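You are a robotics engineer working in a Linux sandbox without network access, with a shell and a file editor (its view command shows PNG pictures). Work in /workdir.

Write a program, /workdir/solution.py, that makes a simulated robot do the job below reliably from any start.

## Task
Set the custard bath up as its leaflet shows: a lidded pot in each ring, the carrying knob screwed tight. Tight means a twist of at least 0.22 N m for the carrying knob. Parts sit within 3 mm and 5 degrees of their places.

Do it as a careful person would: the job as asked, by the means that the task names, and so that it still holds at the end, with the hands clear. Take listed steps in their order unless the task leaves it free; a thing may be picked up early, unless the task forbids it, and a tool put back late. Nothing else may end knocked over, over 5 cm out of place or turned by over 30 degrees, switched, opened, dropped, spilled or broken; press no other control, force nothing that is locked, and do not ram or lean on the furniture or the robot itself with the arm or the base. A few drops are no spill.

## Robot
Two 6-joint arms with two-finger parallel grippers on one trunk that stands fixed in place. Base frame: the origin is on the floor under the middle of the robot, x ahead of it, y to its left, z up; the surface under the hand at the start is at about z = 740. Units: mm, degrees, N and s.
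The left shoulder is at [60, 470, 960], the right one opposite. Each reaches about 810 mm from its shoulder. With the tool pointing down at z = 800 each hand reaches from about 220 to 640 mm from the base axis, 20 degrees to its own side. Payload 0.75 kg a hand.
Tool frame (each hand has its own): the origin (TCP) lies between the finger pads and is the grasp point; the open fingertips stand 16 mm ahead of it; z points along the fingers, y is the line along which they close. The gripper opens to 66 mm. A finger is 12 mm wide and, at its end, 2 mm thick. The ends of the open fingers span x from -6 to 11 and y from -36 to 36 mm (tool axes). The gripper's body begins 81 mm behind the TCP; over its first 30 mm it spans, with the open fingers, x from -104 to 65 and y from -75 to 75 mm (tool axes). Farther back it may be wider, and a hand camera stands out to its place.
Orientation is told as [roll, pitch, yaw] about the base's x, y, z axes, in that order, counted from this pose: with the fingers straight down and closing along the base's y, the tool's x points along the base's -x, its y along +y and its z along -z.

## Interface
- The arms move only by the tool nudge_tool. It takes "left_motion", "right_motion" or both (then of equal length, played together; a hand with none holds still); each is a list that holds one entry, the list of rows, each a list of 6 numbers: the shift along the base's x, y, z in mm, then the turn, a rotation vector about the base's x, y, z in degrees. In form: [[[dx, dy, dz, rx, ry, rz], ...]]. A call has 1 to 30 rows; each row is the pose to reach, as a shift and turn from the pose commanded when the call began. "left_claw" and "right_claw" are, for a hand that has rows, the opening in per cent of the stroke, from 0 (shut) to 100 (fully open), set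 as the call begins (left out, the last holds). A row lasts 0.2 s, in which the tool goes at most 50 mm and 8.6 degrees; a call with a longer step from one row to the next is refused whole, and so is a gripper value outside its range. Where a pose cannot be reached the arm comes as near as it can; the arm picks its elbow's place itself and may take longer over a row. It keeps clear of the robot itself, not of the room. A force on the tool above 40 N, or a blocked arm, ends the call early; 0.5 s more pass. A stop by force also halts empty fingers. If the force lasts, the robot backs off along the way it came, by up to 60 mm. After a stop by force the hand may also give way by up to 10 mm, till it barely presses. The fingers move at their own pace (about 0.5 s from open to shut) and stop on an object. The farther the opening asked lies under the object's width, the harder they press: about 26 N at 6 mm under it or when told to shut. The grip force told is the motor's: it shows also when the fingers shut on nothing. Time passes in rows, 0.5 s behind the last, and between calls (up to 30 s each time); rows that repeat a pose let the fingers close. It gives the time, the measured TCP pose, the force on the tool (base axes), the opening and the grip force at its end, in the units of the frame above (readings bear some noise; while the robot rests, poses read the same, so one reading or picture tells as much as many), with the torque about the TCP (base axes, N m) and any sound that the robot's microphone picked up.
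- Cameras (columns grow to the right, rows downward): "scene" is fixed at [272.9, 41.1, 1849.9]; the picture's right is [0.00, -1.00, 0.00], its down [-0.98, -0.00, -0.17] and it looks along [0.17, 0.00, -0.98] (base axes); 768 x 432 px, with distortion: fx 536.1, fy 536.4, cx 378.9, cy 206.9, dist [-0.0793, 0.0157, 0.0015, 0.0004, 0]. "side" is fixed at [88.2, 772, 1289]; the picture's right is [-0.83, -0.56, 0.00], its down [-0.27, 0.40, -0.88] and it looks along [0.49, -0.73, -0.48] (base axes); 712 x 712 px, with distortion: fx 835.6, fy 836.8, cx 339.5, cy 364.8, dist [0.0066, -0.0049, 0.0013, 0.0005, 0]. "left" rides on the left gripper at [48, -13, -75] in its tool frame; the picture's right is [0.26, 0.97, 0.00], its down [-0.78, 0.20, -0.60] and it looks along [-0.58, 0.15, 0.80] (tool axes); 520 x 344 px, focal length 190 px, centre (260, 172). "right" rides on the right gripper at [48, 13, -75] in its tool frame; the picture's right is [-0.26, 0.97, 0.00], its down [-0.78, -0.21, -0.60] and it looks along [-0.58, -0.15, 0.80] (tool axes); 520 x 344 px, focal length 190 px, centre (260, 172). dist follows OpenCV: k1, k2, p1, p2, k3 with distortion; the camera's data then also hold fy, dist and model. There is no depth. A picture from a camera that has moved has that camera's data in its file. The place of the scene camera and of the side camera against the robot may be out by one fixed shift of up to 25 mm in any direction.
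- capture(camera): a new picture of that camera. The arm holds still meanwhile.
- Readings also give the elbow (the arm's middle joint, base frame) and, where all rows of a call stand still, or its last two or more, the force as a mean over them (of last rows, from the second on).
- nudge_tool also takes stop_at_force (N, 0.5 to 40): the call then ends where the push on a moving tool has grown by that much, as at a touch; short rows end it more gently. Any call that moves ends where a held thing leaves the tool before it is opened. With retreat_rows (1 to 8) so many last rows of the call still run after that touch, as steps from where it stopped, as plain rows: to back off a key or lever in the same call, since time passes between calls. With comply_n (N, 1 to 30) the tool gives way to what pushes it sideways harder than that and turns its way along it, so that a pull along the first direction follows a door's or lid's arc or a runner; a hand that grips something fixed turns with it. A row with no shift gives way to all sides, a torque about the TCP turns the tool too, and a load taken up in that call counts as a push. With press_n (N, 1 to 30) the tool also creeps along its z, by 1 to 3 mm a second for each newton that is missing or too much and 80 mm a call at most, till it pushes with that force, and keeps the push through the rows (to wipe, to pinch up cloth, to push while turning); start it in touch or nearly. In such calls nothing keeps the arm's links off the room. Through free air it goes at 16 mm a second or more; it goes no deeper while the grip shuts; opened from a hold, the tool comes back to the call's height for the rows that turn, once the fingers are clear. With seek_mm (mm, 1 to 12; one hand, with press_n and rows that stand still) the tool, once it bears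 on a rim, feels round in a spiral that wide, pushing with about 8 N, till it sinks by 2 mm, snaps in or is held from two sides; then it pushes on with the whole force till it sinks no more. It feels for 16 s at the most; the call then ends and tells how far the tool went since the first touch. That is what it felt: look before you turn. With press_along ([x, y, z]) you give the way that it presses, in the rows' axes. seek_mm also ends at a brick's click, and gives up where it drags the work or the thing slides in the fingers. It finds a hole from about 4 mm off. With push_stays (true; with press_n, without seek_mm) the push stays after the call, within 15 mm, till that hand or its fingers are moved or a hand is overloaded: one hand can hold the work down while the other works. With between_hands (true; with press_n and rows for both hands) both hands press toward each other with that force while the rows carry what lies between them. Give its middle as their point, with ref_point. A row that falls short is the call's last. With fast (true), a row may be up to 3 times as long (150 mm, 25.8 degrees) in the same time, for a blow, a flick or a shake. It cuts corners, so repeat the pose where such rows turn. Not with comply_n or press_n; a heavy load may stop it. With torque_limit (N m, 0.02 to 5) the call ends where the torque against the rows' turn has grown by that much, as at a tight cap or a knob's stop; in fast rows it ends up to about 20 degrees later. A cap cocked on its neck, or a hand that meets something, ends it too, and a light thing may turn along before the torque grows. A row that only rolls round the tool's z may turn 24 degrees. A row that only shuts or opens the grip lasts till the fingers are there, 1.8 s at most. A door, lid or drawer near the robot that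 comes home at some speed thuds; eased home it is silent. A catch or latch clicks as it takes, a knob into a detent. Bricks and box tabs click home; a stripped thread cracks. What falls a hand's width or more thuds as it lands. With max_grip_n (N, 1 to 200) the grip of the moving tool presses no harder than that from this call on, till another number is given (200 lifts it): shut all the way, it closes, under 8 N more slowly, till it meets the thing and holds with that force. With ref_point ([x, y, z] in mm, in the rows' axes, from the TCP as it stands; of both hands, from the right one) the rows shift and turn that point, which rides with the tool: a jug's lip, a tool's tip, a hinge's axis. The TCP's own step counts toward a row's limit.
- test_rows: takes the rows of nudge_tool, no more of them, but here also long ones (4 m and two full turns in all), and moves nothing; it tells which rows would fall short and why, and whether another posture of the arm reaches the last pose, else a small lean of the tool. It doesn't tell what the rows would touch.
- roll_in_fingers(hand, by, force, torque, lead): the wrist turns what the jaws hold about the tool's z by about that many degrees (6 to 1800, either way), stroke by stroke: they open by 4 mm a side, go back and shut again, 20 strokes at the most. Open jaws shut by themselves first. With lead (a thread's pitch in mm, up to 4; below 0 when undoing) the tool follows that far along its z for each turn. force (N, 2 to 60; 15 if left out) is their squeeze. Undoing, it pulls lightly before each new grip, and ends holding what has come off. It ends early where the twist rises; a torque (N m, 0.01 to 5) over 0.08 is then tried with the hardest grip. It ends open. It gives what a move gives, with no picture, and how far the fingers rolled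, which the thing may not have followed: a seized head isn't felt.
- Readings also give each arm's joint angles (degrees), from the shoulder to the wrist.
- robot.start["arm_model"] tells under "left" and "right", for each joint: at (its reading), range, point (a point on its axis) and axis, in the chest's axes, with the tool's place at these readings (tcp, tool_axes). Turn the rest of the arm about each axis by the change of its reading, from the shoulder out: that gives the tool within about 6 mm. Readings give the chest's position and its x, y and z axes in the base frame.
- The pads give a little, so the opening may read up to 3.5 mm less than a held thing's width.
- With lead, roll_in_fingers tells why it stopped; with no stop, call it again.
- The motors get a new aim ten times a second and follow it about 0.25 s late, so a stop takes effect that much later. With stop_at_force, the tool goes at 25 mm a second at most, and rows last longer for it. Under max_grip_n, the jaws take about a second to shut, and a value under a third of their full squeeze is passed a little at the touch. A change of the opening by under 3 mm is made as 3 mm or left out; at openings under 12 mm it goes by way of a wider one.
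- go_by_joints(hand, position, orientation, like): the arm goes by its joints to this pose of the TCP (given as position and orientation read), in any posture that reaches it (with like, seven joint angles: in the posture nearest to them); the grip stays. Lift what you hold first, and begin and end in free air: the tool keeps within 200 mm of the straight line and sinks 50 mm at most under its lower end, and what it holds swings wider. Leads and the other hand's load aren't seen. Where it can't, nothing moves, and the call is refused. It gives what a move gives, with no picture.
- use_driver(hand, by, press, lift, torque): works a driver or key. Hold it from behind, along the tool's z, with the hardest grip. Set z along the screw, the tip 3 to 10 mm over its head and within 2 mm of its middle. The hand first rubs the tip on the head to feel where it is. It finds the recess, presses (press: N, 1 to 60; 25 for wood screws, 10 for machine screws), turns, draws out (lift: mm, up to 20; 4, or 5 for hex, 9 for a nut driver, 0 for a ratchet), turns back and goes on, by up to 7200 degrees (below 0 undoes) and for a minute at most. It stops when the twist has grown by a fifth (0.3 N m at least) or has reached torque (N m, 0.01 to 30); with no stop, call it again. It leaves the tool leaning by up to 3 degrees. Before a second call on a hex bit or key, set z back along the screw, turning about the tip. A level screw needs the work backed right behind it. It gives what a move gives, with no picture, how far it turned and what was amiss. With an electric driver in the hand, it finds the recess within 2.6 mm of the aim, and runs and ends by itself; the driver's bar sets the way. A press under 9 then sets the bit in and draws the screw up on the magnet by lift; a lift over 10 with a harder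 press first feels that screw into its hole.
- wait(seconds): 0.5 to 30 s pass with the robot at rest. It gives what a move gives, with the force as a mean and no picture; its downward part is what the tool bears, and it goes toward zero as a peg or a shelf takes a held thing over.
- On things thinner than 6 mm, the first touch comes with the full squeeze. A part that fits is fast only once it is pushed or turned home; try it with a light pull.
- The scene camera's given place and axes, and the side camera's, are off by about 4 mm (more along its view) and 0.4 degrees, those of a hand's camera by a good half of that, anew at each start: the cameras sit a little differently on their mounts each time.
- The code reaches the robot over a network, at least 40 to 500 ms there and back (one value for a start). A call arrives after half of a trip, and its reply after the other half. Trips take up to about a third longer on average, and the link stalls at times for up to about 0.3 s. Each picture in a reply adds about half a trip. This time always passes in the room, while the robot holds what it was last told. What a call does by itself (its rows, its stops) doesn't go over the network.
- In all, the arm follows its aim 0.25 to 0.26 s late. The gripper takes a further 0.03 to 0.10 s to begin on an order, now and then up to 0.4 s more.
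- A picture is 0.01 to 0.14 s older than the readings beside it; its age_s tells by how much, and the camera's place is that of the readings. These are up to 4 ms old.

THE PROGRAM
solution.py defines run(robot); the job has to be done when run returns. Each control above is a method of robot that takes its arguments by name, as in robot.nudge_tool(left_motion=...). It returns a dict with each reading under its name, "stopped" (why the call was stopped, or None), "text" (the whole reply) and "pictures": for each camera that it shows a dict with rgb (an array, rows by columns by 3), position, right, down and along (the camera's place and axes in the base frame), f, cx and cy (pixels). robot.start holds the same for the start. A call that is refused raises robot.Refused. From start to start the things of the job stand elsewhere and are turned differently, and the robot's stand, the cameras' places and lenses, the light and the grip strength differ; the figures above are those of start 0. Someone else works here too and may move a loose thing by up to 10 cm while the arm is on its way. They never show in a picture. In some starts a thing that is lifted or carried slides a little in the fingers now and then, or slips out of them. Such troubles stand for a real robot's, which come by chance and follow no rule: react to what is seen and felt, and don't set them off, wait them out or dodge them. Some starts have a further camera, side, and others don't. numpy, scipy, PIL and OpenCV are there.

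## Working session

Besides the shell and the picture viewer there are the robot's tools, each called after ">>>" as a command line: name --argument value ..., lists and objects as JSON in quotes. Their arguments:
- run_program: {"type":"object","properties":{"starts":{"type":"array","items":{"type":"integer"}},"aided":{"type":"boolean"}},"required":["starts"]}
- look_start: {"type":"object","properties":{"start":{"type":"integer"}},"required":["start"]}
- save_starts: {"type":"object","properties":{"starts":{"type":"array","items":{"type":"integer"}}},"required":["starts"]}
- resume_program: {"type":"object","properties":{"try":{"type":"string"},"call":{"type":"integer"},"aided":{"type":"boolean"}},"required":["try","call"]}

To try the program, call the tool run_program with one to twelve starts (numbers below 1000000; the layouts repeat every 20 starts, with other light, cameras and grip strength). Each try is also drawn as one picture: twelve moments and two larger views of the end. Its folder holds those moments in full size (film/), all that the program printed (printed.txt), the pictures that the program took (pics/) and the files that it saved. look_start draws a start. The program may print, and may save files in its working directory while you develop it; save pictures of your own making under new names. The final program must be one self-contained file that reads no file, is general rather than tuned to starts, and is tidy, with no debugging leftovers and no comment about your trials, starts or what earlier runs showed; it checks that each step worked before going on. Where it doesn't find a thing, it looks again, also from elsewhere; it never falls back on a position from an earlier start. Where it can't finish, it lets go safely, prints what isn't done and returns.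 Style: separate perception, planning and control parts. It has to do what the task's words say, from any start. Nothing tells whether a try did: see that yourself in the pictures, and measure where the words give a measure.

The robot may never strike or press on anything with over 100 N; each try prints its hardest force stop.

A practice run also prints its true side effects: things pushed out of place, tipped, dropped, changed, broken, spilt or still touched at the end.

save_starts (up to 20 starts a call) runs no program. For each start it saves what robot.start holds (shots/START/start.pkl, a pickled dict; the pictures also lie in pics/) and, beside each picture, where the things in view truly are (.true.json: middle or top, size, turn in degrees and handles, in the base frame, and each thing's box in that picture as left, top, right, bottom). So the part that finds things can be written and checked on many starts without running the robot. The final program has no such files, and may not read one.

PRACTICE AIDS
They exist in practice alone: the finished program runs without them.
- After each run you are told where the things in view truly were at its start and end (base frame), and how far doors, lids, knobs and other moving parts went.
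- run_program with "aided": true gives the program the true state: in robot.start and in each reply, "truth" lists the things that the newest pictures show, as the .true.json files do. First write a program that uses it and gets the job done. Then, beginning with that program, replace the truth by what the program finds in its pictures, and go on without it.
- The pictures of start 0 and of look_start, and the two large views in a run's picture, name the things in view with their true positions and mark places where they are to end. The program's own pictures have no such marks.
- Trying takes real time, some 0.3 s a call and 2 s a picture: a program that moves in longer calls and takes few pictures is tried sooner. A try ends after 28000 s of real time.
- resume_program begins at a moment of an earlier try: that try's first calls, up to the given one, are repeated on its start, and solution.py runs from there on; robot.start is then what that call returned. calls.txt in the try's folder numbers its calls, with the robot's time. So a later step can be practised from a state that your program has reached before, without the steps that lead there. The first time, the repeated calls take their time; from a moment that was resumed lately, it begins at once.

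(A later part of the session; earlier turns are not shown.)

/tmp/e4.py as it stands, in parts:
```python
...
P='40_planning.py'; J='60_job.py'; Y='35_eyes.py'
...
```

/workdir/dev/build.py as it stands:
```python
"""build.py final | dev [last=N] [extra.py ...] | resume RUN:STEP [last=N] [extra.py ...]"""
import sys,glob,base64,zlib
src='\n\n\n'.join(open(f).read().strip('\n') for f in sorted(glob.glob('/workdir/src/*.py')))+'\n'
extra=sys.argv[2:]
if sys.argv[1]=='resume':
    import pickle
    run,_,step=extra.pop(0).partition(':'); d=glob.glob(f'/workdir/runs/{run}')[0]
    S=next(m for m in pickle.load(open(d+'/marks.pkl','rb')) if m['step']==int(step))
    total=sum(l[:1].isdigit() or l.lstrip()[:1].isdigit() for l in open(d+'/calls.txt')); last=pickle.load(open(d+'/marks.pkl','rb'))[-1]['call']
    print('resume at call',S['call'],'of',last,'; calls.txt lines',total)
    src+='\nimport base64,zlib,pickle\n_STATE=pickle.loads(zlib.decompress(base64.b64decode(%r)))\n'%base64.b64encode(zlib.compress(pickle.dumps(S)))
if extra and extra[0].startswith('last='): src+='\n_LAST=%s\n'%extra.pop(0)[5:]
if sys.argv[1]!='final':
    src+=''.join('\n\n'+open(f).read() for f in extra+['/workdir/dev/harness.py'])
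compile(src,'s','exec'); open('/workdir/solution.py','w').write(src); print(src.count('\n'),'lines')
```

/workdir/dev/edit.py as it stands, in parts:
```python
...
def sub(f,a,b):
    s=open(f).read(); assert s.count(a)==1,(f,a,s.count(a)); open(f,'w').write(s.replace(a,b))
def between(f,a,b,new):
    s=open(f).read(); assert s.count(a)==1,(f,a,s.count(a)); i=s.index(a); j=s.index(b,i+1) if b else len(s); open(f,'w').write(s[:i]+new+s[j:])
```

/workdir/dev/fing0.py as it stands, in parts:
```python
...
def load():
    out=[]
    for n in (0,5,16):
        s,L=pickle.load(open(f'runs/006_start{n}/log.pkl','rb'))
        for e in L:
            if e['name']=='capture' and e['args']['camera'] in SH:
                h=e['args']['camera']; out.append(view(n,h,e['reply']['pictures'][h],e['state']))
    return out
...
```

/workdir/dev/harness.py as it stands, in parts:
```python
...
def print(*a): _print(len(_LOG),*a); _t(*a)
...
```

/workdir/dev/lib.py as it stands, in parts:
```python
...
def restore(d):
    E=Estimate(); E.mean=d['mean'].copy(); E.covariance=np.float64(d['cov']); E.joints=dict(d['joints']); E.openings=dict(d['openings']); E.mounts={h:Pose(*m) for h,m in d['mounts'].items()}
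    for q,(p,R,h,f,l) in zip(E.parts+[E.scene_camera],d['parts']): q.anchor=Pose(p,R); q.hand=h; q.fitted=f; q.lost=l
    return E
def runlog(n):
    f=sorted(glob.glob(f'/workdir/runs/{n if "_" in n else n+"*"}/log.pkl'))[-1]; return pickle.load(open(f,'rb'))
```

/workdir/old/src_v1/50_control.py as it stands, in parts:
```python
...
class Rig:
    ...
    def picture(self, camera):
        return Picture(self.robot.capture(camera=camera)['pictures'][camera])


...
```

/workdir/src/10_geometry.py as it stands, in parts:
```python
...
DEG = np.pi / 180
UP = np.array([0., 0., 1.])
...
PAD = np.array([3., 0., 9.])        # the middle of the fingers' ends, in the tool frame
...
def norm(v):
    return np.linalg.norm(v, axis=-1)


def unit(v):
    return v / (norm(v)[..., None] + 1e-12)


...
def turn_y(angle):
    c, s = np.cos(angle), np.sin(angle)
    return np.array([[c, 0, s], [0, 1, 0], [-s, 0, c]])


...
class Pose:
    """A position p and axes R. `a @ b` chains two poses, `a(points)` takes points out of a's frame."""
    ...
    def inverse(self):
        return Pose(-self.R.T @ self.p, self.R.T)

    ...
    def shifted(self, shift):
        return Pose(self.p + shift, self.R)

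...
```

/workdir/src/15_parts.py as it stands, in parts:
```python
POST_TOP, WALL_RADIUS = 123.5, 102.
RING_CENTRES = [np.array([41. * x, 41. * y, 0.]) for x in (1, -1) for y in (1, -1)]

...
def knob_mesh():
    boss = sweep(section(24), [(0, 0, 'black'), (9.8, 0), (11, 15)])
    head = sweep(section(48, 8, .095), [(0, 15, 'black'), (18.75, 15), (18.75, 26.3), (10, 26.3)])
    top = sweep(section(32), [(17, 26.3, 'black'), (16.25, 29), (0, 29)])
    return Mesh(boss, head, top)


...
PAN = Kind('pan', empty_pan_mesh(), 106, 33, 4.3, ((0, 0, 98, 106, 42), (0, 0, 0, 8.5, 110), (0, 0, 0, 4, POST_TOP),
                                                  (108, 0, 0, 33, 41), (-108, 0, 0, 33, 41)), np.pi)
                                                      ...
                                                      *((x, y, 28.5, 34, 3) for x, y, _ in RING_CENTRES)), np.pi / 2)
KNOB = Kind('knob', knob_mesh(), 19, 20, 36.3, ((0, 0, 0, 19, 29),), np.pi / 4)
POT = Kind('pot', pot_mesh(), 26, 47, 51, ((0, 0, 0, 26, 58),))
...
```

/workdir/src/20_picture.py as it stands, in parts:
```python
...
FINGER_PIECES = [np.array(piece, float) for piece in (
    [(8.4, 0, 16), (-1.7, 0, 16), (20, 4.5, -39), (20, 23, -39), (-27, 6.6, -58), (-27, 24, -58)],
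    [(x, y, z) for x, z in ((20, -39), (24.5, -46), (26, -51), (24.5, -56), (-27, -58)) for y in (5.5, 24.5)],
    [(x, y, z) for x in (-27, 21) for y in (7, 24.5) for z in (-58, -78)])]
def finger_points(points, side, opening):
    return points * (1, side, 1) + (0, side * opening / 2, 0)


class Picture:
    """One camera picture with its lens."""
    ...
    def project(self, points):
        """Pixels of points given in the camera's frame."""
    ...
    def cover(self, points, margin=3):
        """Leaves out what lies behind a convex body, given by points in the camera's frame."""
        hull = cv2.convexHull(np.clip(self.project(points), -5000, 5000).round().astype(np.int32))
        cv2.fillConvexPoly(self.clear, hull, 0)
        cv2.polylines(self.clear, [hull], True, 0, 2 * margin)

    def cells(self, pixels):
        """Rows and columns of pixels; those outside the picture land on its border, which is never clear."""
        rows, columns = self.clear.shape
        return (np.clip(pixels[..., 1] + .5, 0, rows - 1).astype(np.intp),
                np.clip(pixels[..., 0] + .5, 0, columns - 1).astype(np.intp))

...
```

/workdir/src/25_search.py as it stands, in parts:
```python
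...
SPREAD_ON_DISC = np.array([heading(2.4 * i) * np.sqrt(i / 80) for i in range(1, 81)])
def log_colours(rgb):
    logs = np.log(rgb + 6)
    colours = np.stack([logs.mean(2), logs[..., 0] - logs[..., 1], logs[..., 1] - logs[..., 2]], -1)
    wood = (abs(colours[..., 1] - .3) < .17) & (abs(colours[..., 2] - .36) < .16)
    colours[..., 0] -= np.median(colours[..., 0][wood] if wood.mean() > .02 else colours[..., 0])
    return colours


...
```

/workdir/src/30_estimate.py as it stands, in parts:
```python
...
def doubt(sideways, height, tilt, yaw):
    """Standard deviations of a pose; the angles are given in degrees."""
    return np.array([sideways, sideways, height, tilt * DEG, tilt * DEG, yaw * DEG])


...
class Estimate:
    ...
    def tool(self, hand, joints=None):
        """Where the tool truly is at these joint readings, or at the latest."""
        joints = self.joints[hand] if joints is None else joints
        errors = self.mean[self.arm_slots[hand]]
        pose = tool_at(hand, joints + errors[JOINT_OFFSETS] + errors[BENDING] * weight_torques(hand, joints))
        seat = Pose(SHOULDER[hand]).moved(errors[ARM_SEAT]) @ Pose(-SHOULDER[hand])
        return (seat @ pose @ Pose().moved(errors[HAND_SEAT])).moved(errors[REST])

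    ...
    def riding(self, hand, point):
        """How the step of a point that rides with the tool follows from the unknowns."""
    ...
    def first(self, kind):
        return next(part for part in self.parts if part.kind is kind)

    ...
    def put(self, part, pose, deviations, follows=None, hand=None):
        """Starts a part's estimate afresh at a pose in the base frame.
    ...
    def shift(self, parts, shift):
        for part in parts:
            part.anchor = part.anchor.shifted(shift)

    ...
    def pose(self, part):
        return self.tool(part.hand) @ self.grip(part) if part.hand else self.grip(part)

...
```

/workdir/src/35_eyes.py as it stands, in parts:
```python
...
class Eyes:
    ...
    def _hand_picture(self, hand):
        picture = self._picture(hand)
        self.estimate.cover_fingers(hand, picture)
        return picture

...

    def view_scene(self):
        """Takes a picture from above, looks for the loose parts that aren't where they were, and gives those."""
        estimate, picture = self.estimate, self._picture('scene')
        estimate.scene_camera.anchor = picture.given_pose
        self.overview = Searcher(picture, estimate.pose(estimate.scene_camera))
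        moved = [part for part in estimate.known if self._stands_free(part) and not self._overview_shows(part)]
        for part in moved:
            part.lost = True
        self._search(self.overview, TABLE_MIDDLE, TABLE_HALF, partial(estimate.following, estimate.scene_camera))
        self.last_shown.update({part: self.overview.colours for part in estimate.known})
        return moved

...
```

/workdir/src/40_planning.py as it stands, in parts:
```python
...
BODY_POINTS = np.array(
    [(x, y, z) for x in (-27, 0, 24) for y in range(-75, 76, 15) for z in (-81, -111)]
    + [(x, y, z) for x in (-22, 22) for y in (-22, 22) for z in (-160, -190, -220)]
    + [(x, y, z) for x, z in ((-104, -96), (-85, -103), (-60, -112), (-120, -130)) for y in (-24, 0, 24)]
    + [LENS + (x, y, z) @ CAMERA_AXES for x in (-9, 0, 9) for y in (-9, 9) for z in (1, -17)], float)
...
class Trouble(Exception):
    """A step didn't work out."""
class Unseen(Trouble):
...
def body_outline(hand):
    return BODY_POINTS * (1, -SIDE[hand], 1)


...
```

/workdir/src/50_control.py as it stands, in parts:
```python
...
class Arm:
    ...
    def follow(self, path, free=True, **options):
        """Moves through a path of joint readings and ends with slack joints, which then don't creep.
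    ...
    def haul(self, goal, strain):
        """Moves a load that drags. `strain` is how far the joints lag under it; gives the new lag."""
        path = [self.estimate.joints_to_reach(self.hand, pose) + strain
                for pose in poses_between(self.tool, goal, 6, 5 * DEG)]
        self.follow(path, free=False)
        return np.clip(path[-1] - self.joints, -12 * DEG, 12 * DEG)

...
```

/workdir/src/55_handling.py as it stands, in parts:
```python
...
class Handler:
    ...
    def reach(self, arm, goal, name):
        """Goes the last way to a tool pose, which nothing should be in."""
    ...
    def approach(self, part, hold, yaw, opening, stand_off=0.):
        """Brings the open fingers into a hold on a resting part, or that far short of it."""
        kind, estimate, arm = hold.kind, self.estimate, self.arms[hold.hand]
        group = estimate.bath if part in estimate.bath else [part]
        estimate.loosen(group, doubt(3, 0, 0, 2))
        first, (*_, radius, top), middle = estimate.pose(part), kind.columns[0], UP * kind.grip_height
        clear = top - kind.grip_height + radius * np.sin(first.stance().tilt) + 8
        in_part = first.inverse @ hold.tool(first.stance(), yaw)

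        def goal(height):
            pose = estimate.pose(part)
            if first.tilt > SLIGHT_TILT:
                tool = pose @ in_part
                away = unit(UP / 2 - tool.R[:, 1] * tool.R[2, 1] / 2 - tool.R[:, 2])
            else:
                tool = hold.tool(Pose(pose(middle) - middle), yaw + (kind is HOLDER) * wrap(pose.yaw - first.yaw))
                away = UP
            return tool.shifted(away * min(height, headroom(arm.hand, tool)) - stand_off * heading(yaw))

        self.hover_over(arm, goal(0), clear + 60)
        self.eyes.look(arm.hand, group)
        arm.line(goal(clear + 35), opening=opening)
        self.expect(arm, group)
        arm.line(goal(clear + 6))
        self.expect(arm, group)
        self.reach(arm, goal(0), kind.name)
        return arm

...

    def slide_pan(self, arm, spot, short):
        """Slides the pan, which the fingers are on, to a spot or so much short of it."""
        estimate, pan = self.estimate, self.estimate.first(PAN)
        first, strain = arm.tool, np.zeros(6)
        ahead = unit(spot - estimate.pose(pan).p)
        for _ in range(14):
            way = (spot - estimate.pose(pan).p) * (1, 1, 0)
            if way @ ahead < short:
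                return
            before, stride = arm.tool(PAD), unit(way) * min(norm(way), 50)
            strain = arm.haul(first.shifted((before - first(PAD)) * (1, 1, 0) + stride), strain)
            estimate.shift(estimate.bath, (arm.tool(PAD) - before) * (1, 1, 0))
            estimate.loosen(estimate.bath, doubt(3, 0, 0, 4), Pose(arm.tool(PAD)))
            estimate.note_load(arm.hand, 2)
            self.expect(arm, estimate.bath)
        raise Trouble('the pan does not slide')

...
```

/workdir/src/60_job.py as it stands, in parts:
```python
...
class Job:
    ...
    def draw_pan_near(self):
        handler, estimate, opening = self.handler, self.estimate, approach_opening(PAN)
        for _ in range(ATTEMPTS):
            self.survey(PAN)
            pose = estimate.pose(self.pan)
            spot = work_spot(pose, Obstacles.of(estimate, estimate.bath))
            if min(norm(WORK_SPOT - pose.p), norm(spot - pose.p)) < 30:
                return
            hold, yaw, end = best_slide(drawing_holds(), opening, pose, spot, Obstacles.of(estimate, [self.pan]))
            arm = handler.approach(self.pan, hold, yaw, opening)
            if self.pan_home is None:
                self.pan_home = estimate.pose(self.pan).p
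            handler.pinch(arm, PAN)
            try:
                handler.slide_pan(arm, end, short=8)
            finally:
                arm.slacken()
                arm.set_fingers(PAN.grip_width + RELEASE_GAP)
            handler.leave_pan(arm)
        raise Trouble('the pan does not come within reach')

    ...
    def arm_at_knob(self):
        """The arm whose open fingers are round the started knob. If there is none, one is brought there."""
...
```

```bash
cd /workdir/dev && cat > /tmp/t.py <<'EOF'
from lib import *
ims=[]
for n,cs in (('029_start28',(60,64,73)),('029_start3',(67,70,73)),('029_start55',(66,))):
    s,L=runlog(n)
    for i in cs:
        e=L[i-1]; o=e['obs'][-1]; E=restore(o['before']); E.mean=o['after']; t=E.tool('right'); P=t(body_outline('right'))
        g=np.maximum(P[:,0]-180,P[:,2]-835); k=g.argmin()
        print(n,i,'tool',t.p,'x',t.R[:,0],'y',t.R[:,1],'z',t.R[:,2],'gap %.1f'%g[k],BODY_POINTS[k],P[k],'pan',E.pose(E.first(PAN)).p,'T',L[i-2]['reply']['right_ft_torque'],L[i-3]['reply'].get('right_ft_torque'),L[i-3]['reply'].get('right_wrist_force'))
    ims.append(cv2.resize(np.array(e['reply']['pictures']['right']['rgb'])[...,::-1],(653,432))); ims.append(np.array(next(e for e in L if e['args'].get('camera')=='scene')['reply']['pictures']['scene']['rgb'])[...,::-1])
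    print([t for t in s['pictures']])
im=np.vstack([np.hstack(ims[i:i+2]) for i in range(0,6,2)]); cv2.imwrite('/tmp/o.png',np.uint8(255*(im/255)**.6))
EOF
python -c "exec(open('/tmp/t.py').read())"
```

```text
029_start28 60 tool [260.85 -78.77 786.1 ] x [ 0.31 -0.95 -0.09] y [-0.95 -0.31 -0.  ] z [-0.02  0.09 -1.  ] gap 29.4 [ 24.  75. -81.] [ 198.91 -131.64  864.39] pan [361.53 -58.26 740.  ] T [0.28, -0.61, -0.15] None None
029_start28 64 tool [252.95 -76.45 788.25] x [ 0.31 -0.94 -0.09] y [-0.95 -0.32 -0.  ] z [-0.03  0.08 -1.  ] gap 31.7 [ 24.  75. -81.] [ 191.48 -129.71  866.65] pan [354.17 -56.22 740.  ] T [-0.39, -0.62, -0.18] None None
029_start28 73 tool [252.66 -75.39 789.14] x [ 0.31 -0.95 -0.1 ] y [-0.95 -0.31 -0.02] z [-0.02  0.1  -0.99] gap 31.1 [ 24.  75. -81.] [ 190.05 -129.48  866.06] pan [354.64 -55.32 740.  ] T [0.59, -0.33, -0.25] [-0.42, -0.11, -0.37] [15.4, -0.1, 29.2]
['scene', 'right', 'left', 'side']
029_start3 67 tool [253.05 -68.9  782.69] x [ 0.21 -0.96 -0.17] y [-0.98 -0.21 -0.01] z [-0.03  0.17 -0.98] gap 22.9 [ 24.  75. -81.] [ 187.17 -121.48  857.9 ] pan [354.58 -54.87 739.99] T [-0.2, -0.36, -0.12] None None
029_start3 70 tool [252.96 -69.39 782.95] x [ 0.2  -0.96 -0.18] y [-0.98 -0.2  -0.01] z [-0.03  0.18 -0.98] gap 22.7 [ 24.  75. -81.] [ 186.5  -121.87  857.72] pan [354.44 -55.29 739.99] T [-0.13, -0.42, -0.02] [0.29, -0.65, -0.26] [10.5, -1.5, 9.1]
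029_start3 73 tool [247.75 -69.09 782.85] x [ 0.2  -0.96 -0.17] y [-0.98 -0.21 -0.  ] z [-0.03  0.17 -0.99] gap 23.3 [ 24.  75. -81.] [ 181.74 -121.23  858.26] pan [349.15 -54.8  739.99] T [-0.08, -0.02, -0.13] [0.52, -0.61, -0.3] [9.9, 0.6, 7.9]
['scene', 'right', 'left', 'side']
029_start55 66 tool [243.92 -68.32 786.37] x [ 0.22 -0.97 -0.09] y [-0.98 -0.22  0.  ] z [-0.02  0.08 -1.  ] gap 30.2 [ 24.  45. -81.] [ 207.03 -108.25  865.15] pan [345.93 -55.32 740.  ] T [0.21, -0.44, -0.27] None None
['scene', 'right', 'left', 'side']
```

View /tmp/o.png

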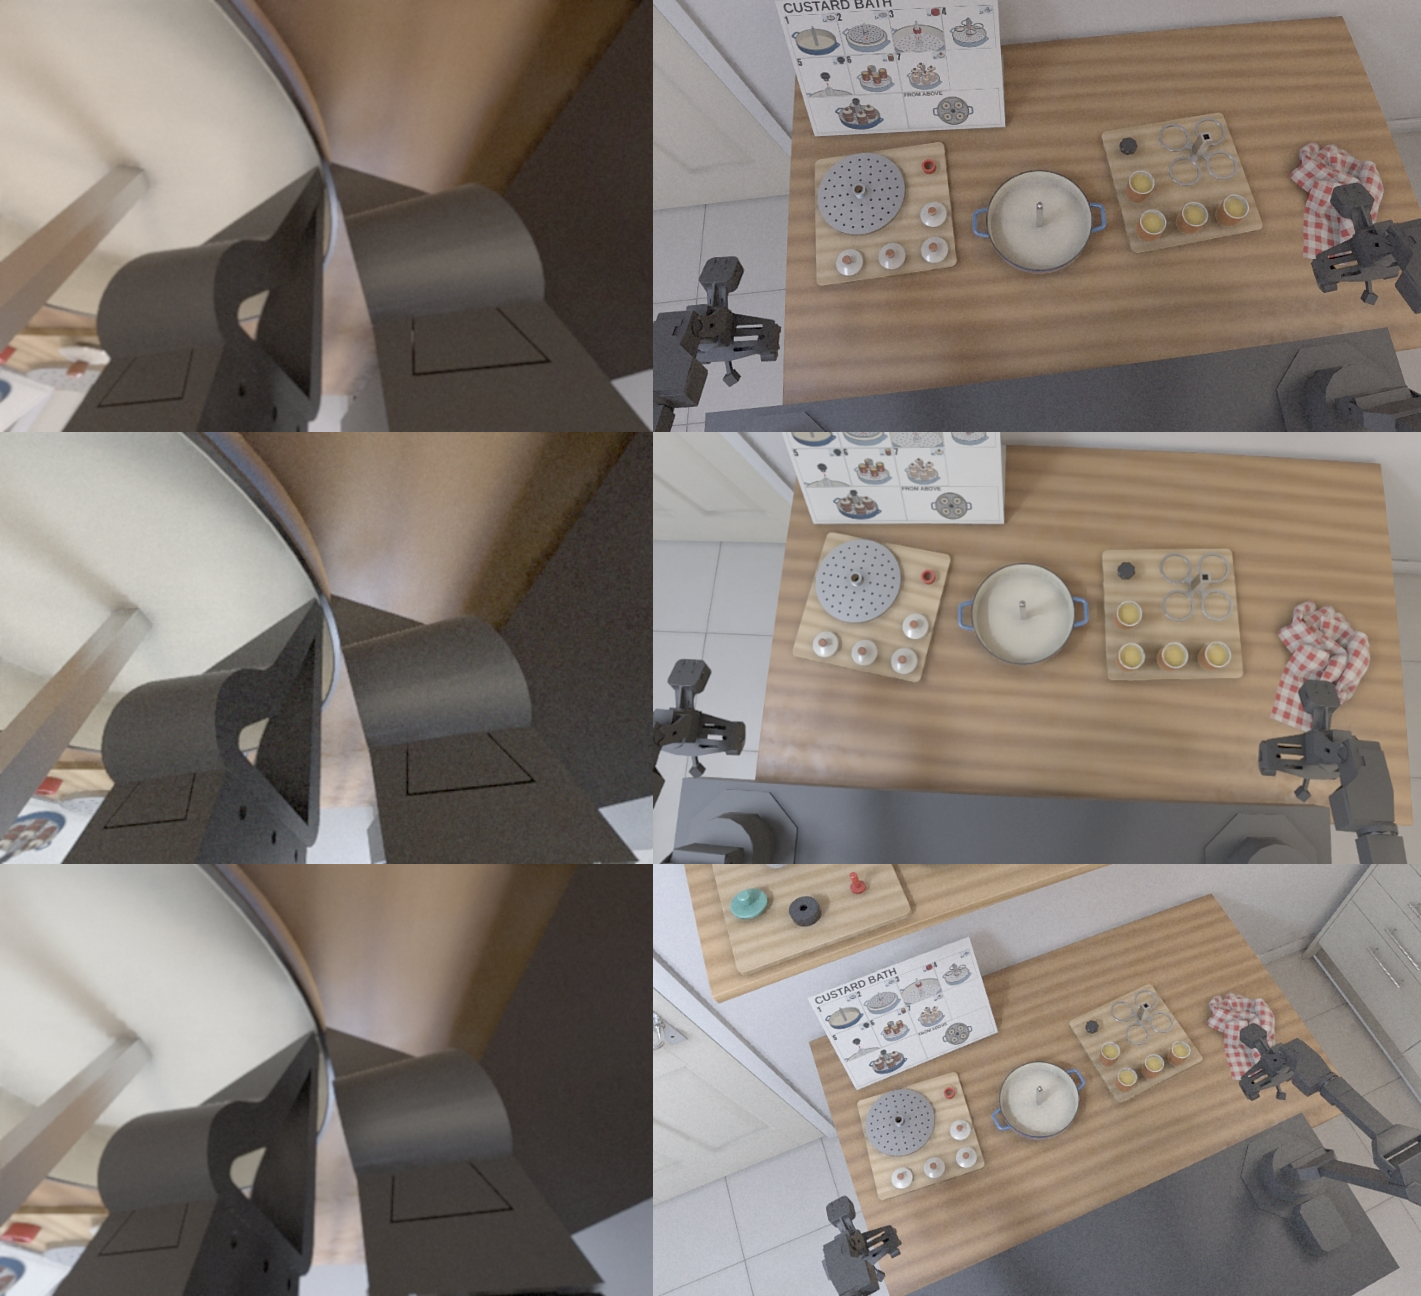

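```bash
cd /workdir/dev && cat > draws.py <<'EOF'
"""draws.py GLOB: force and estimated height drift per stride while the pan is drawn"""
from lib import *
for f in sorted(glob.glob(f'/workdir/runs/{sys.argv[1]}/log.pkl')):
    s,L=pickle.load(open(f,'rb')); out=[]; z0=None; E=None
    for i,e in enumerate(L[:int(sys.argv[2]) if sys.argv[2:] else 130]):
        if 'obs' in e: o=e['obs'][-1]; E=restore(o['before']); E.mean=o['after']
        m=e.get('move')
        if not m or E is None: continue
        r=e['reply'] if e['name']=='nudge_tool' else L[i-1]['reply']; h=m['hand']
        if not m['free'] and r[h+'_gripper_width']<7 and not m['held']:
            z=E.tool(h,m['start'])(PAD)[2]; z0=z if z0 is None else z0; F=r[h+'_wrist_force']
            out.append('%+.0f:%2.0f/%2.0f%s'%(z-z0,np.hypot(*F[:2]),F[2],'!'*('out of reach' in r['text'])))
        elif z0 is not None: z0=None; out.append('|')
    print(f.split('/')[-2].ljust(12),*out[:24])
EOF
python draws.py '02[469]*'
cat > bore.py <<'EOF'
from lib import *
D=pickle.load(open('cache/knobs.pkl','rb'))
def pit(pic,rel):
    g=np.log(pic.rgb.mean(2)+6); ax=np.arange(-18,18.1,.5); X,Y=np.meshgrid(ax,ax); P=np.stack([X,Y,0*X+29],-1)
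    px=np.float32(pic.project(rel(P))); face=cv2.GaussianBlur(cv2.remap(g,px,None,cv2.INTER_LINEAR),(0,0),2.4)
    m=(np.hypot(X,Y)<12.5)&(pic.clear[pic.cells(px)]>0)
    return (np.median(face[m])-face[m].min() if m.sum()>200 else 0),face,m.mean()
if __name__=='__main__':
  R={}
  for d in D:
    if d['tilt']>15: continue
    pic=Picture(d['shot']); rel=Pose(*d['rel'])
    for piece,side in itertools.product(FINGER_PIECES,(1,-1)): pic.cover(Pose(*d['mount']).inverse(finger_points(piece,side,d['opening'])))
    v,face,m=pit(pic,rel); ang=np.arccos(-unit(rel.p)@rel.R[:,2])/DEG
    R.setdefault((d['run']+('flip' if d['run']=='029_start14' and d['call']>203 else '')),[]).append((v,d['call'],norm(rel.p),ang,bool(d['held'])))
  for k,v in R.items():
    v=np.array(v); a=v[v[:,4]==0]; b=v[v[:,4]==1]
    if 'flip' in k: print(k); print(v[:22])
    elif len(a): print(k,len(a),'max loose',a[a[:,0].argmax()][:4],'held',b[b[:,0].argmax()][:4] if len(b) else '')
EOF
python bore.py
```

```text
029_start14  +0:19/ 0 +0: 8/ 0 +1: 9/ 1 +2: 8/ 3 +1: 9/ 1 |
029_start28  +0: 4/-0 +2:10/ 0 +4: 7/ 5 +4:10/12 +5:13/18 +6:16/26! +8:14/27! +8:15/29! +7:13/30! +7:13/29! +7:11/26! +7:14/27! +7:11/26! +6:11/27! | +0:10/ 0 +0: 7/-1 |
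029_start3   +0: 4/ 0 +2: 6/ 0 +2:11/ 3 +4: 9/ 3 +2:11/ 9! +3:10/ 8! |
029_start46  +0: 3/-1 +1:12/ 0 +1: 6/ 1 +2: 9/ 2 +2: 7/ 4 |
029_start55  +0: 9/-0 +2: 6/ 0 +3:12/ 3 +3: 7/ 6 |
029_start59  +0:11/ 0 +0: 6/ 0 +1: 7/ 0 +1: 7/ 1 |
017_start1 11 max loose [  0.45 111.   221.6   47.61] held [  0.24 172.   111.12  26.54]
017_start2 11 max loose [  0.44 126.   219.65  47.69] held [  0.24 188.   111.22  26.47]
017_start3 11 max loose [  0.45 115.   219.34  46.93] held [  0.31 184.   114.02  26.44]
017_start4 11 max loose [  0.17 156.   135.41  32.19] held [  0.27 152.   111.26  39.76]
017_start6 11 max loose [  0.44 129.   220.28  46.84] held [  0.25 190.   113.23  25.69]
017_start7 8 max loose [  0.43 126.   218.24  46.39] held [  0.2  175.   113.23  25.31]
017_start8 11 max loose [  0.48 119.   215.91  47.54] held [  0.24 182.   108.1   26.07]
017_start9 11 max loose [  0.11 141.   155.38  31.29] held [  0.19 183.   117.55  27.25]
018_start10 10 max loose [  0.5  134.   214.76  50.14] held [  0.25 195.   111.12  27.3 ]
018_start11 11 max loose [  0.47 129.   215.74  47.71] held [  0.26 194.   114.4   25.21]
018_start13 10 max loose [  0.51 137.   217.6   48.43] held [  0.28 197.   111.47  24.94]
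018_start15 10 max loose [  0.55 133.   209.38  49.11] held [  0.31 191.   108.42  27.83]
018_start16 10 max loose [  0.53 135.   215.17  47.91] held [  0.26 191.   115.71  26.59]
018_start17 10 max loose [  0.46 135.   216.91  48.01] held [  0.18 194.   117.54  28.19]
018_start18 11 max loose [  0.53 130.   212.08  47.7 ] held [  0.29 189.   109.69  25.26]
018_start19 10 max loose [  0.54 133.   215.32  48.01] held [  0.26 191.   111.96  24.62]
020_start11 7 max loose [  0.45 133.   216.4   47.54] held [  0.27 204.   112.95  25.37]
020_start12 10 max loose [  0.49 136.   213.89  48.33] held [  0.24 194.   111.14  25.22]
020_start13 14 max loose [  0.5  133.   216.8   48.58] held [  0.29 192.   110.13  27.42]
020_start14 10 max loose [  0.51 134.   213.22  48.65] held [  0.27 190.   110.42  27.07]
020_start3 10 max loose [  0.5  145.   213.95  48.31] held [  0.29 201.   113.76  25.93]
020_start8 10 max loose [  0.53 141.   212.05  48.74] held [  0.25 226.   106.3   26.34]
021_start0 10 max loose [  0.53 161.   211.83  48.31] held [  0.24 253.   109.87  25.33]
021_start1 14 max loose [  0.48 156.   220.01  48.46] held [  0.27 290.   112.41  26.34]
021_start2 10 max loose [  0.46 161.   214.7   49.  ] held [  0.32 265.   111.02  27.56]
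021_start5 14 max loose [  0.52 158.   212.7   49.94] held [  0.25 280.   106.31  27.  ]
021_start6 10 max loose [  0.49 165.   215.42  47.91] held [  0.29 254.   113.39  25.85]
022_start10 15 max loose [  0.5  173.   214.    49.26] held [  0.28 271.   114.22  26.91]
022_start15 10 max loose [  0.51 189.   210.02  49.37] held [  0.3  248.   108.25  28.02]
022_start16 10 max loose [  0.51 189.   215.39  47.95] held [  0.26 266.   115.49  26.69]
022_start17 10 max loose [  0.45 189.   216.9   47.77] held [  0.2  246.   118.02  27.97]
022_start18 14 max loose [  0.5  133.   212.6   47.66] held [  0.21 211.   109.51  26.55]
022_start7 10 max loose [  0.44 137.   213.39  46.72] held [  0.13 190.   111.61  25.83]
022_start8 12 max loose [  0.15 144.   193.72  43.23] held [  0.26 207.   108.31  26.09]
022_start9 14 max loose [  0.47 162.   218.84  49.42] held [  0.2  322.   117.45  25.96]
023_start20 10 max loose [  0.52 133.   213.7   48.8 ] held [  0.27 194.   111.96  26.52]
023_start21 10 max loose [  0.51 130.   213.47  48.28] held [  0.26 186.   111.45  27.46]
023_start22 10 max loose [  0.51 146.   213.99  48.23] held [  0.29 201.   111.9   26.45]
023_start23 13 max loose [  0.15 194.   159.65  17.53] held [  0.26 205.   111.57  25.31]
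023_start24 10 max loose [  0.46 127.   212.35  46.02] held [  0.29 184.   113.07  26.46]
023_start25 10 max loose [  0.53 129.   212.26  49.64] held [  0.31 184.   110.75  24.66]
023_start26 14 max loose [  0.46 135.   217.3   48.49] held [  0.25 227.   113.55  27.07]
023_start27 10 max loose [  0.48 144.   215.32  48.15] held [  0.33 206.   112.38  26.14]
023_start29 10 max loose [  0.49 134.   213.75  47.83] held [  0.26 195.   113.4   25.44]
023_start30 10 max loose [  0.5  137.   215.65  48.48] held [  0.29 196.   115.68  26.7 ]
023_start31 10 max loose [  0.45 130.   216.76  47.78] held [  0.23 186.   116.59  25.49]
029_start14 8 max loose [  0.51 157.   214.26  48.87] held [  0.06 190.   108.21  41.42]
029_start14flip
[[  1.66 209.   186.82  23.26   0.  ]
 [  1.53 211.   152.64  28.12   0.  ]
 [  1.22 213.   127.93  34.36   0.  ]
 [  0.36 217.   110.35  42.18   1.  ]
 [  1.24 224.   133.24  32.64   0.  ]
 [  1.88 230.   182.94  15.4    0.  ]
 [  1.67 232.   159.07  18.01   0.  ]
 [  1.39 234.   131.95  22.01   0.  ]
 [  1.24 238.   111.08  30.34   1.  ]
 [  1.39 242.   111.14  28.12   1.  ]
 [  1.19 244.   111.25  27.31   1.  ]
 [  1.13 246.   110.98  26.68   1.  ]
 [  1.21 248.   111.25  26.76   1.  ]
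 [  1.19 250.   111.34  26.3    1.  ]
 [  1.08 252.   111.36  25.86   1.  ]
 [  1.15 254.   111.44  25.88   1.  ]
 [  1.21 256.   111.36  25.79   1.  ]
 [  1.18 258.   111.42  25.52   1.  ]
 [  1.2  260.   111.48  25.36   1.  ]
 [  1.12 262.   111.59  25.54   1.  ]
 [  1.13 264.   111.49  25.54   1.  ]
 [  1.14 266.   111.08  26.84   1.  ]]
029_start28 14 max loose [  0.49 219.   216.39  48.38] held [  0.26 277.   111.63  25.23]
029_start3 10 max loose [  0.51 163.   215.02  47.67] held [  0.3  224.   113.91  26.08]
029_start46 10 max loose [  0.55 156.   214.11  47.61] held [  0.19 216.   113.89  25.85]
029_start55 10 max loose [  0.47 154.   215.36  48.11] held [  0.24 211.   114.45  26.31]
029_start59 10 max loose [  0.42 154.   216.77  46.57] held [  0.26 217.   115.82  26.17]
```

```bash
cd /workdir/dev && cat > /tmp/e.py <<'EOF'
from edit import *
sub('15_parts.py','POST_TOP, WALL_RADIUS = 123.5, 102.\n','POST_TOP, WALL_RADIUS, KNOB_TOP = 123.5, 102., 29.\n')
sub('15_parts.py',"(16.25, 29), (0, 29)])","(16.25, KNOB_TOP), (0, KNOB_TOP)])")
sub('15_parts.py',"((0, 0, 0, 19, 29),)","((0, 0, 0, 19, KNOB_TOP),)")
s=open('25_search.py').read().rstrip('\n')+'''


def true_way_up(picture, pose):
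    """The knob's pose in a camera's frame, turned over if the picture shows its other end.

    Seen along its axis, the knob has much the same outline from both ends, but only one of them has the dark bore.
    """
    turned_over = pose @ Pose(UP * 2 * KNOB.grip_height, turn_y(np.pi))
    head_on, boss_on = sorted((pose, turned_over), key=lambda either: either.R[:, 2] @ either.p)
    cells = picture.cells(picture.project(head_on(SPREAD_ON_DISC * 12.5 + UP * KNOB_TOP)))
    shades = cv2.GaussianBlur(log_colours(picture.rgb)[..., 0], (0, 0), 1.7)[cells]
    if head_on.R[:, 2] @ unit(head_on.p) > -np.cos(36 * DEG) or not picture.clear[cells].all():
        return pose
    return boss_on if np.median(shades) - shades.min() > .6 else head_on
'''
open('25_search.py','w').write(s)
sub('35_eyes.py','''    def view_scene(self):
''','''    def confirm_way_up(self, hand, knob):
        """Gives whether a close picture shows the knob the way up that it is thought to be; corrects that if not."""
        estimate, camera = self.estimate, self.estimate.camera(hand)
        thought = camera.inverse @ estimate.pose(knob)
        seen = true_way_up(self._hand_picture(hand), thought)
        if seen is not thought:
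            estimate.put(knob, camera @ seen, doubt(1.5, 2, 3, 13), estimate.riding(hand, camera(seen.p)))
        return seen is thought

    def view_scene(self):
''')
sub('55_handling.py','''        self.reach(arm, goal(0), kind.name)
''','''        if part.kind is KNOB and not self.eyes.confirm_way_up(arm.hand, part):
            raise Trouble('the knob lies the other way up')
        self.reach(arm, goal(0), kind.name)
''')
sub('50_control.py','''        self.follow(path, free=False)
        return np.clip(''','''        if self.follow(path, free=False):
            raise Trouble(f'the {self.hand} arm cannot take its load any farther')
        return np.clip(''')
between('55_handling.py','    def slide_pan(','            estimate.shift(','''    def slide_pan(self, arm, spot, short, pinched=False):
        """Slides the pan, which the fingers are on, to a spot or so much short of it.

        Fingers that pinch the pan take their height from it, or they would press it down.
        """
        estimate, pan = self.estimate, self.estimate.first(PAN)
        first, strain = arm.tool, np.zeros(6)
        ahead = unit(spot - estimate.pose(pan).p)
        for _ in range(14):
            way = (spot - estimate.pose(pan).p) * (1, 1, 0)
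            if way @ ahead < short:
                return
            before, stride = arm.tool(PAD), unit(way) * min(norm(way), 50)
            strain = arm.haul(first.shifted((before - first(PAD)) * (1, 1, pinched) + stride), strain)
''')
sub('60_job.py','handler.slide_pan(arm, end, short=8)','handler.slide_pan(arm, end, short=8, pinched=True)')
EOF
python -c "exec(open('/tmp/e.py').read())"; cat > /tmp/t.py <<'EOF'
from lib import *
D=pickle.load(open('cache/knobs.pkl','rb')); A=[]
for d in D:
    pic=Picture(d['shot']); pose=Pose(*d['rel'])
    if norm(pose.p)>170: continue
    for piece,side in itertools.product(FINGER_PIECES,(1,-1)): pic.cover(Pose(*d['mount']).inverse(finger_points(piece,side,d['opening'])))
    t=pose@Pose(UP*40,turn_y(np.pi)); h,b=sorted((pose,t),key=lambda e:e.R[:,2]@e.p)
    cells=pic.cells(pic.project(h(SPREAD_ON_DISC*12.5+UP*29))); sh=cv2.GaussianBlur(log_colours(pic.rgb)[...,0],(0,0),1.7)[cells]
    ang=np.arccos(-h.R[:,2]@unit(h.p))/DEG
    if ang>36 or not pic.clear[cells].all(): continue
    flip=d['run']=='029_start14' and d['call']>203
    A.append((np.median(sh)-sh.min(),flip,b is pose,true_way_up(pic,pose) is not pose))
    if b is pose or (d['tilt']>15): print(d['run'],d['call'],'tilt %.0f ang %.0f'%(d['tilt'],ang),'boss on' if b is pose else 'head on','%.2f'%A[-1][0],d['held'])
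A=np.array(A,float); u=A[(A[:,1]==0)&(A[:,2]==0)]; f=A[A[:,1]==1]
print('upright',len(u),np.percentile(u[:,0],[50,99,100]),'flagged',u[:,3].sum(),'inverted',len(f),np.percentile(f[:,0],[0,50]),'flagged',f[:,3].sum())
EOF
python -c "exec(open('/tmp/t.py').read())"; cd ..; awk 'length>120' src/*.py
```

```text
021_start2 235 tilt 60 ang 22 head on 0.04 None
021_start2 237 tilt 59 ang 15 head on 0.05 None
022_start9 248 tilt 177 ang 15 boss on 1.60 None
022_start9 250 tilt 178 ang 14 boss on 1.59 None
022_start9 263 tilt 88 ang 25 boss on 1.18 None
upright 447 [0.13 0.32 0.36] flagged 0.0 inverted 53 [1.02 1.23] flagged 53.0
```

```bash
cd /workdir && python - <<'EOF'
s=open('dev/build.py').read()
s=s.replace("if m['step']==int(step))","if (m['call']==int(step[1:]) if step[0]=='@' else m['step']==int(step)))")
open('dev/build.py','w').write(s)
EOF
python dev/build.py resume 029_start14:@203 last=7; sed -n 201,204p runs/029_start14/calls.txt
```

```text
resume at call 203 of 427 ; calls.txt lines 427
2429 lines
201 420.8 s capture
202 422.7 s nudge_tool
203 422.9 s capture
204 425.3 s nudge_tool
```

>>> resume_program --try "029_start14" --call 203

```text
start 14: the program ran to its end; ended at 753 s after 163 calls; force stops 0; side effects: none; picture: runs/030_start14/film.png
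truly, at the start (base frame, mm): water bath pan middle [557.0, -17.0, 802.0], turned -88.0 degrees; perforated steel trivet middle [601.0, 348.0, 764.0], turned -99.0 degrees; spacer sleeve middle [615.0, 199.0, 757.0], turned -99.0 degrees; four-ring pot holder middle [596.0, -390.0, 783.0], turned -94.0 degrees; custard pot middle [538.0, -230.0, 779.0], turned -94.0 degrees; pot lid middle [508.0, 216.0, 765.0], turned -99.0 degrees; custard pot middle [453.0, -224.0, 779.0], turned -94.0 degrees; pot lid middle [435.0, 233.0, 765.0], turned -99.0 degrees; custard pot middle [447.0, -309.0, 779.0], turned -94.0 degrees; pot lid middle [448.0, 317.0, 765.0], turned -99.0 degrees; custard pot middle [441.0, -393.0, 779.0], turned -94.0 degrees; pot lid middle [461.0, 401.0, 765.0], turned -99.0 degrees; carrying knob middle [638.0, -243.0, 764.0], turned -94.0 degrees; pot board middle [546.0, -331.0, 745.0], turned -94.0 degrees
truly, at the end (base frame, mm): water bath pan middle [338.0, -65.0, 802.0], turned -92.0 degrees; perforated steel trivet middle [338.0, -64.0, 759.0], turned 161.0 degrees; spacer sleeve middle [338.0, -64.0, 780.0], turned -131.0 degrees; four-ring pot holder middle [338.0, -65.0, 820.0], turned -1.0 degrees; custard pot middle [538.0, -230.0, 779.0], turned -94.0 degrees; pot lid middle [508.0, 216.0, 765.0], turned -99.0 degrees; custard pot middle [453.0, -224.0, 779.0], turned -94.0 degrees; pot lid middle [435.0, 233.0, 765.0], turned -99.0 degrees; custard pot middle [447.0, -309.0, 779.0], turned -94.0 degrees; pot lid middle [448.0, 317.0, 765.0], turned -99.0 degrees; custard pot middle [441.0, -393.0, 779.0], turned -94.0 degrees; pot lid middle [461.0, 401.0, 765.0], turned -99.0 degrees; carrying knob middle [338.0, -65.0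, 868.0], turned -137.0 degrees; pot board middle [546.0, -331.0, 745.0], turned -94.0 degrees; trivet board middle [552.0, 315.0, 745.0], turned -99.0 degrees
11 the knob lies the other way up; trying again
46   made out knob [ 565. -428.  773.] tilt 90 score 0.82
149    ! ['stopped in row 10 (right hand): the torque grew by the amount asked; the commanded pose is now the measured one']
160   twist 0.445
163 pics 38 clock 753 real s 579 cpu 15
```

```bash
cd /workdir && python dev/build.py dev last=2
```

```text
2426 lines
```

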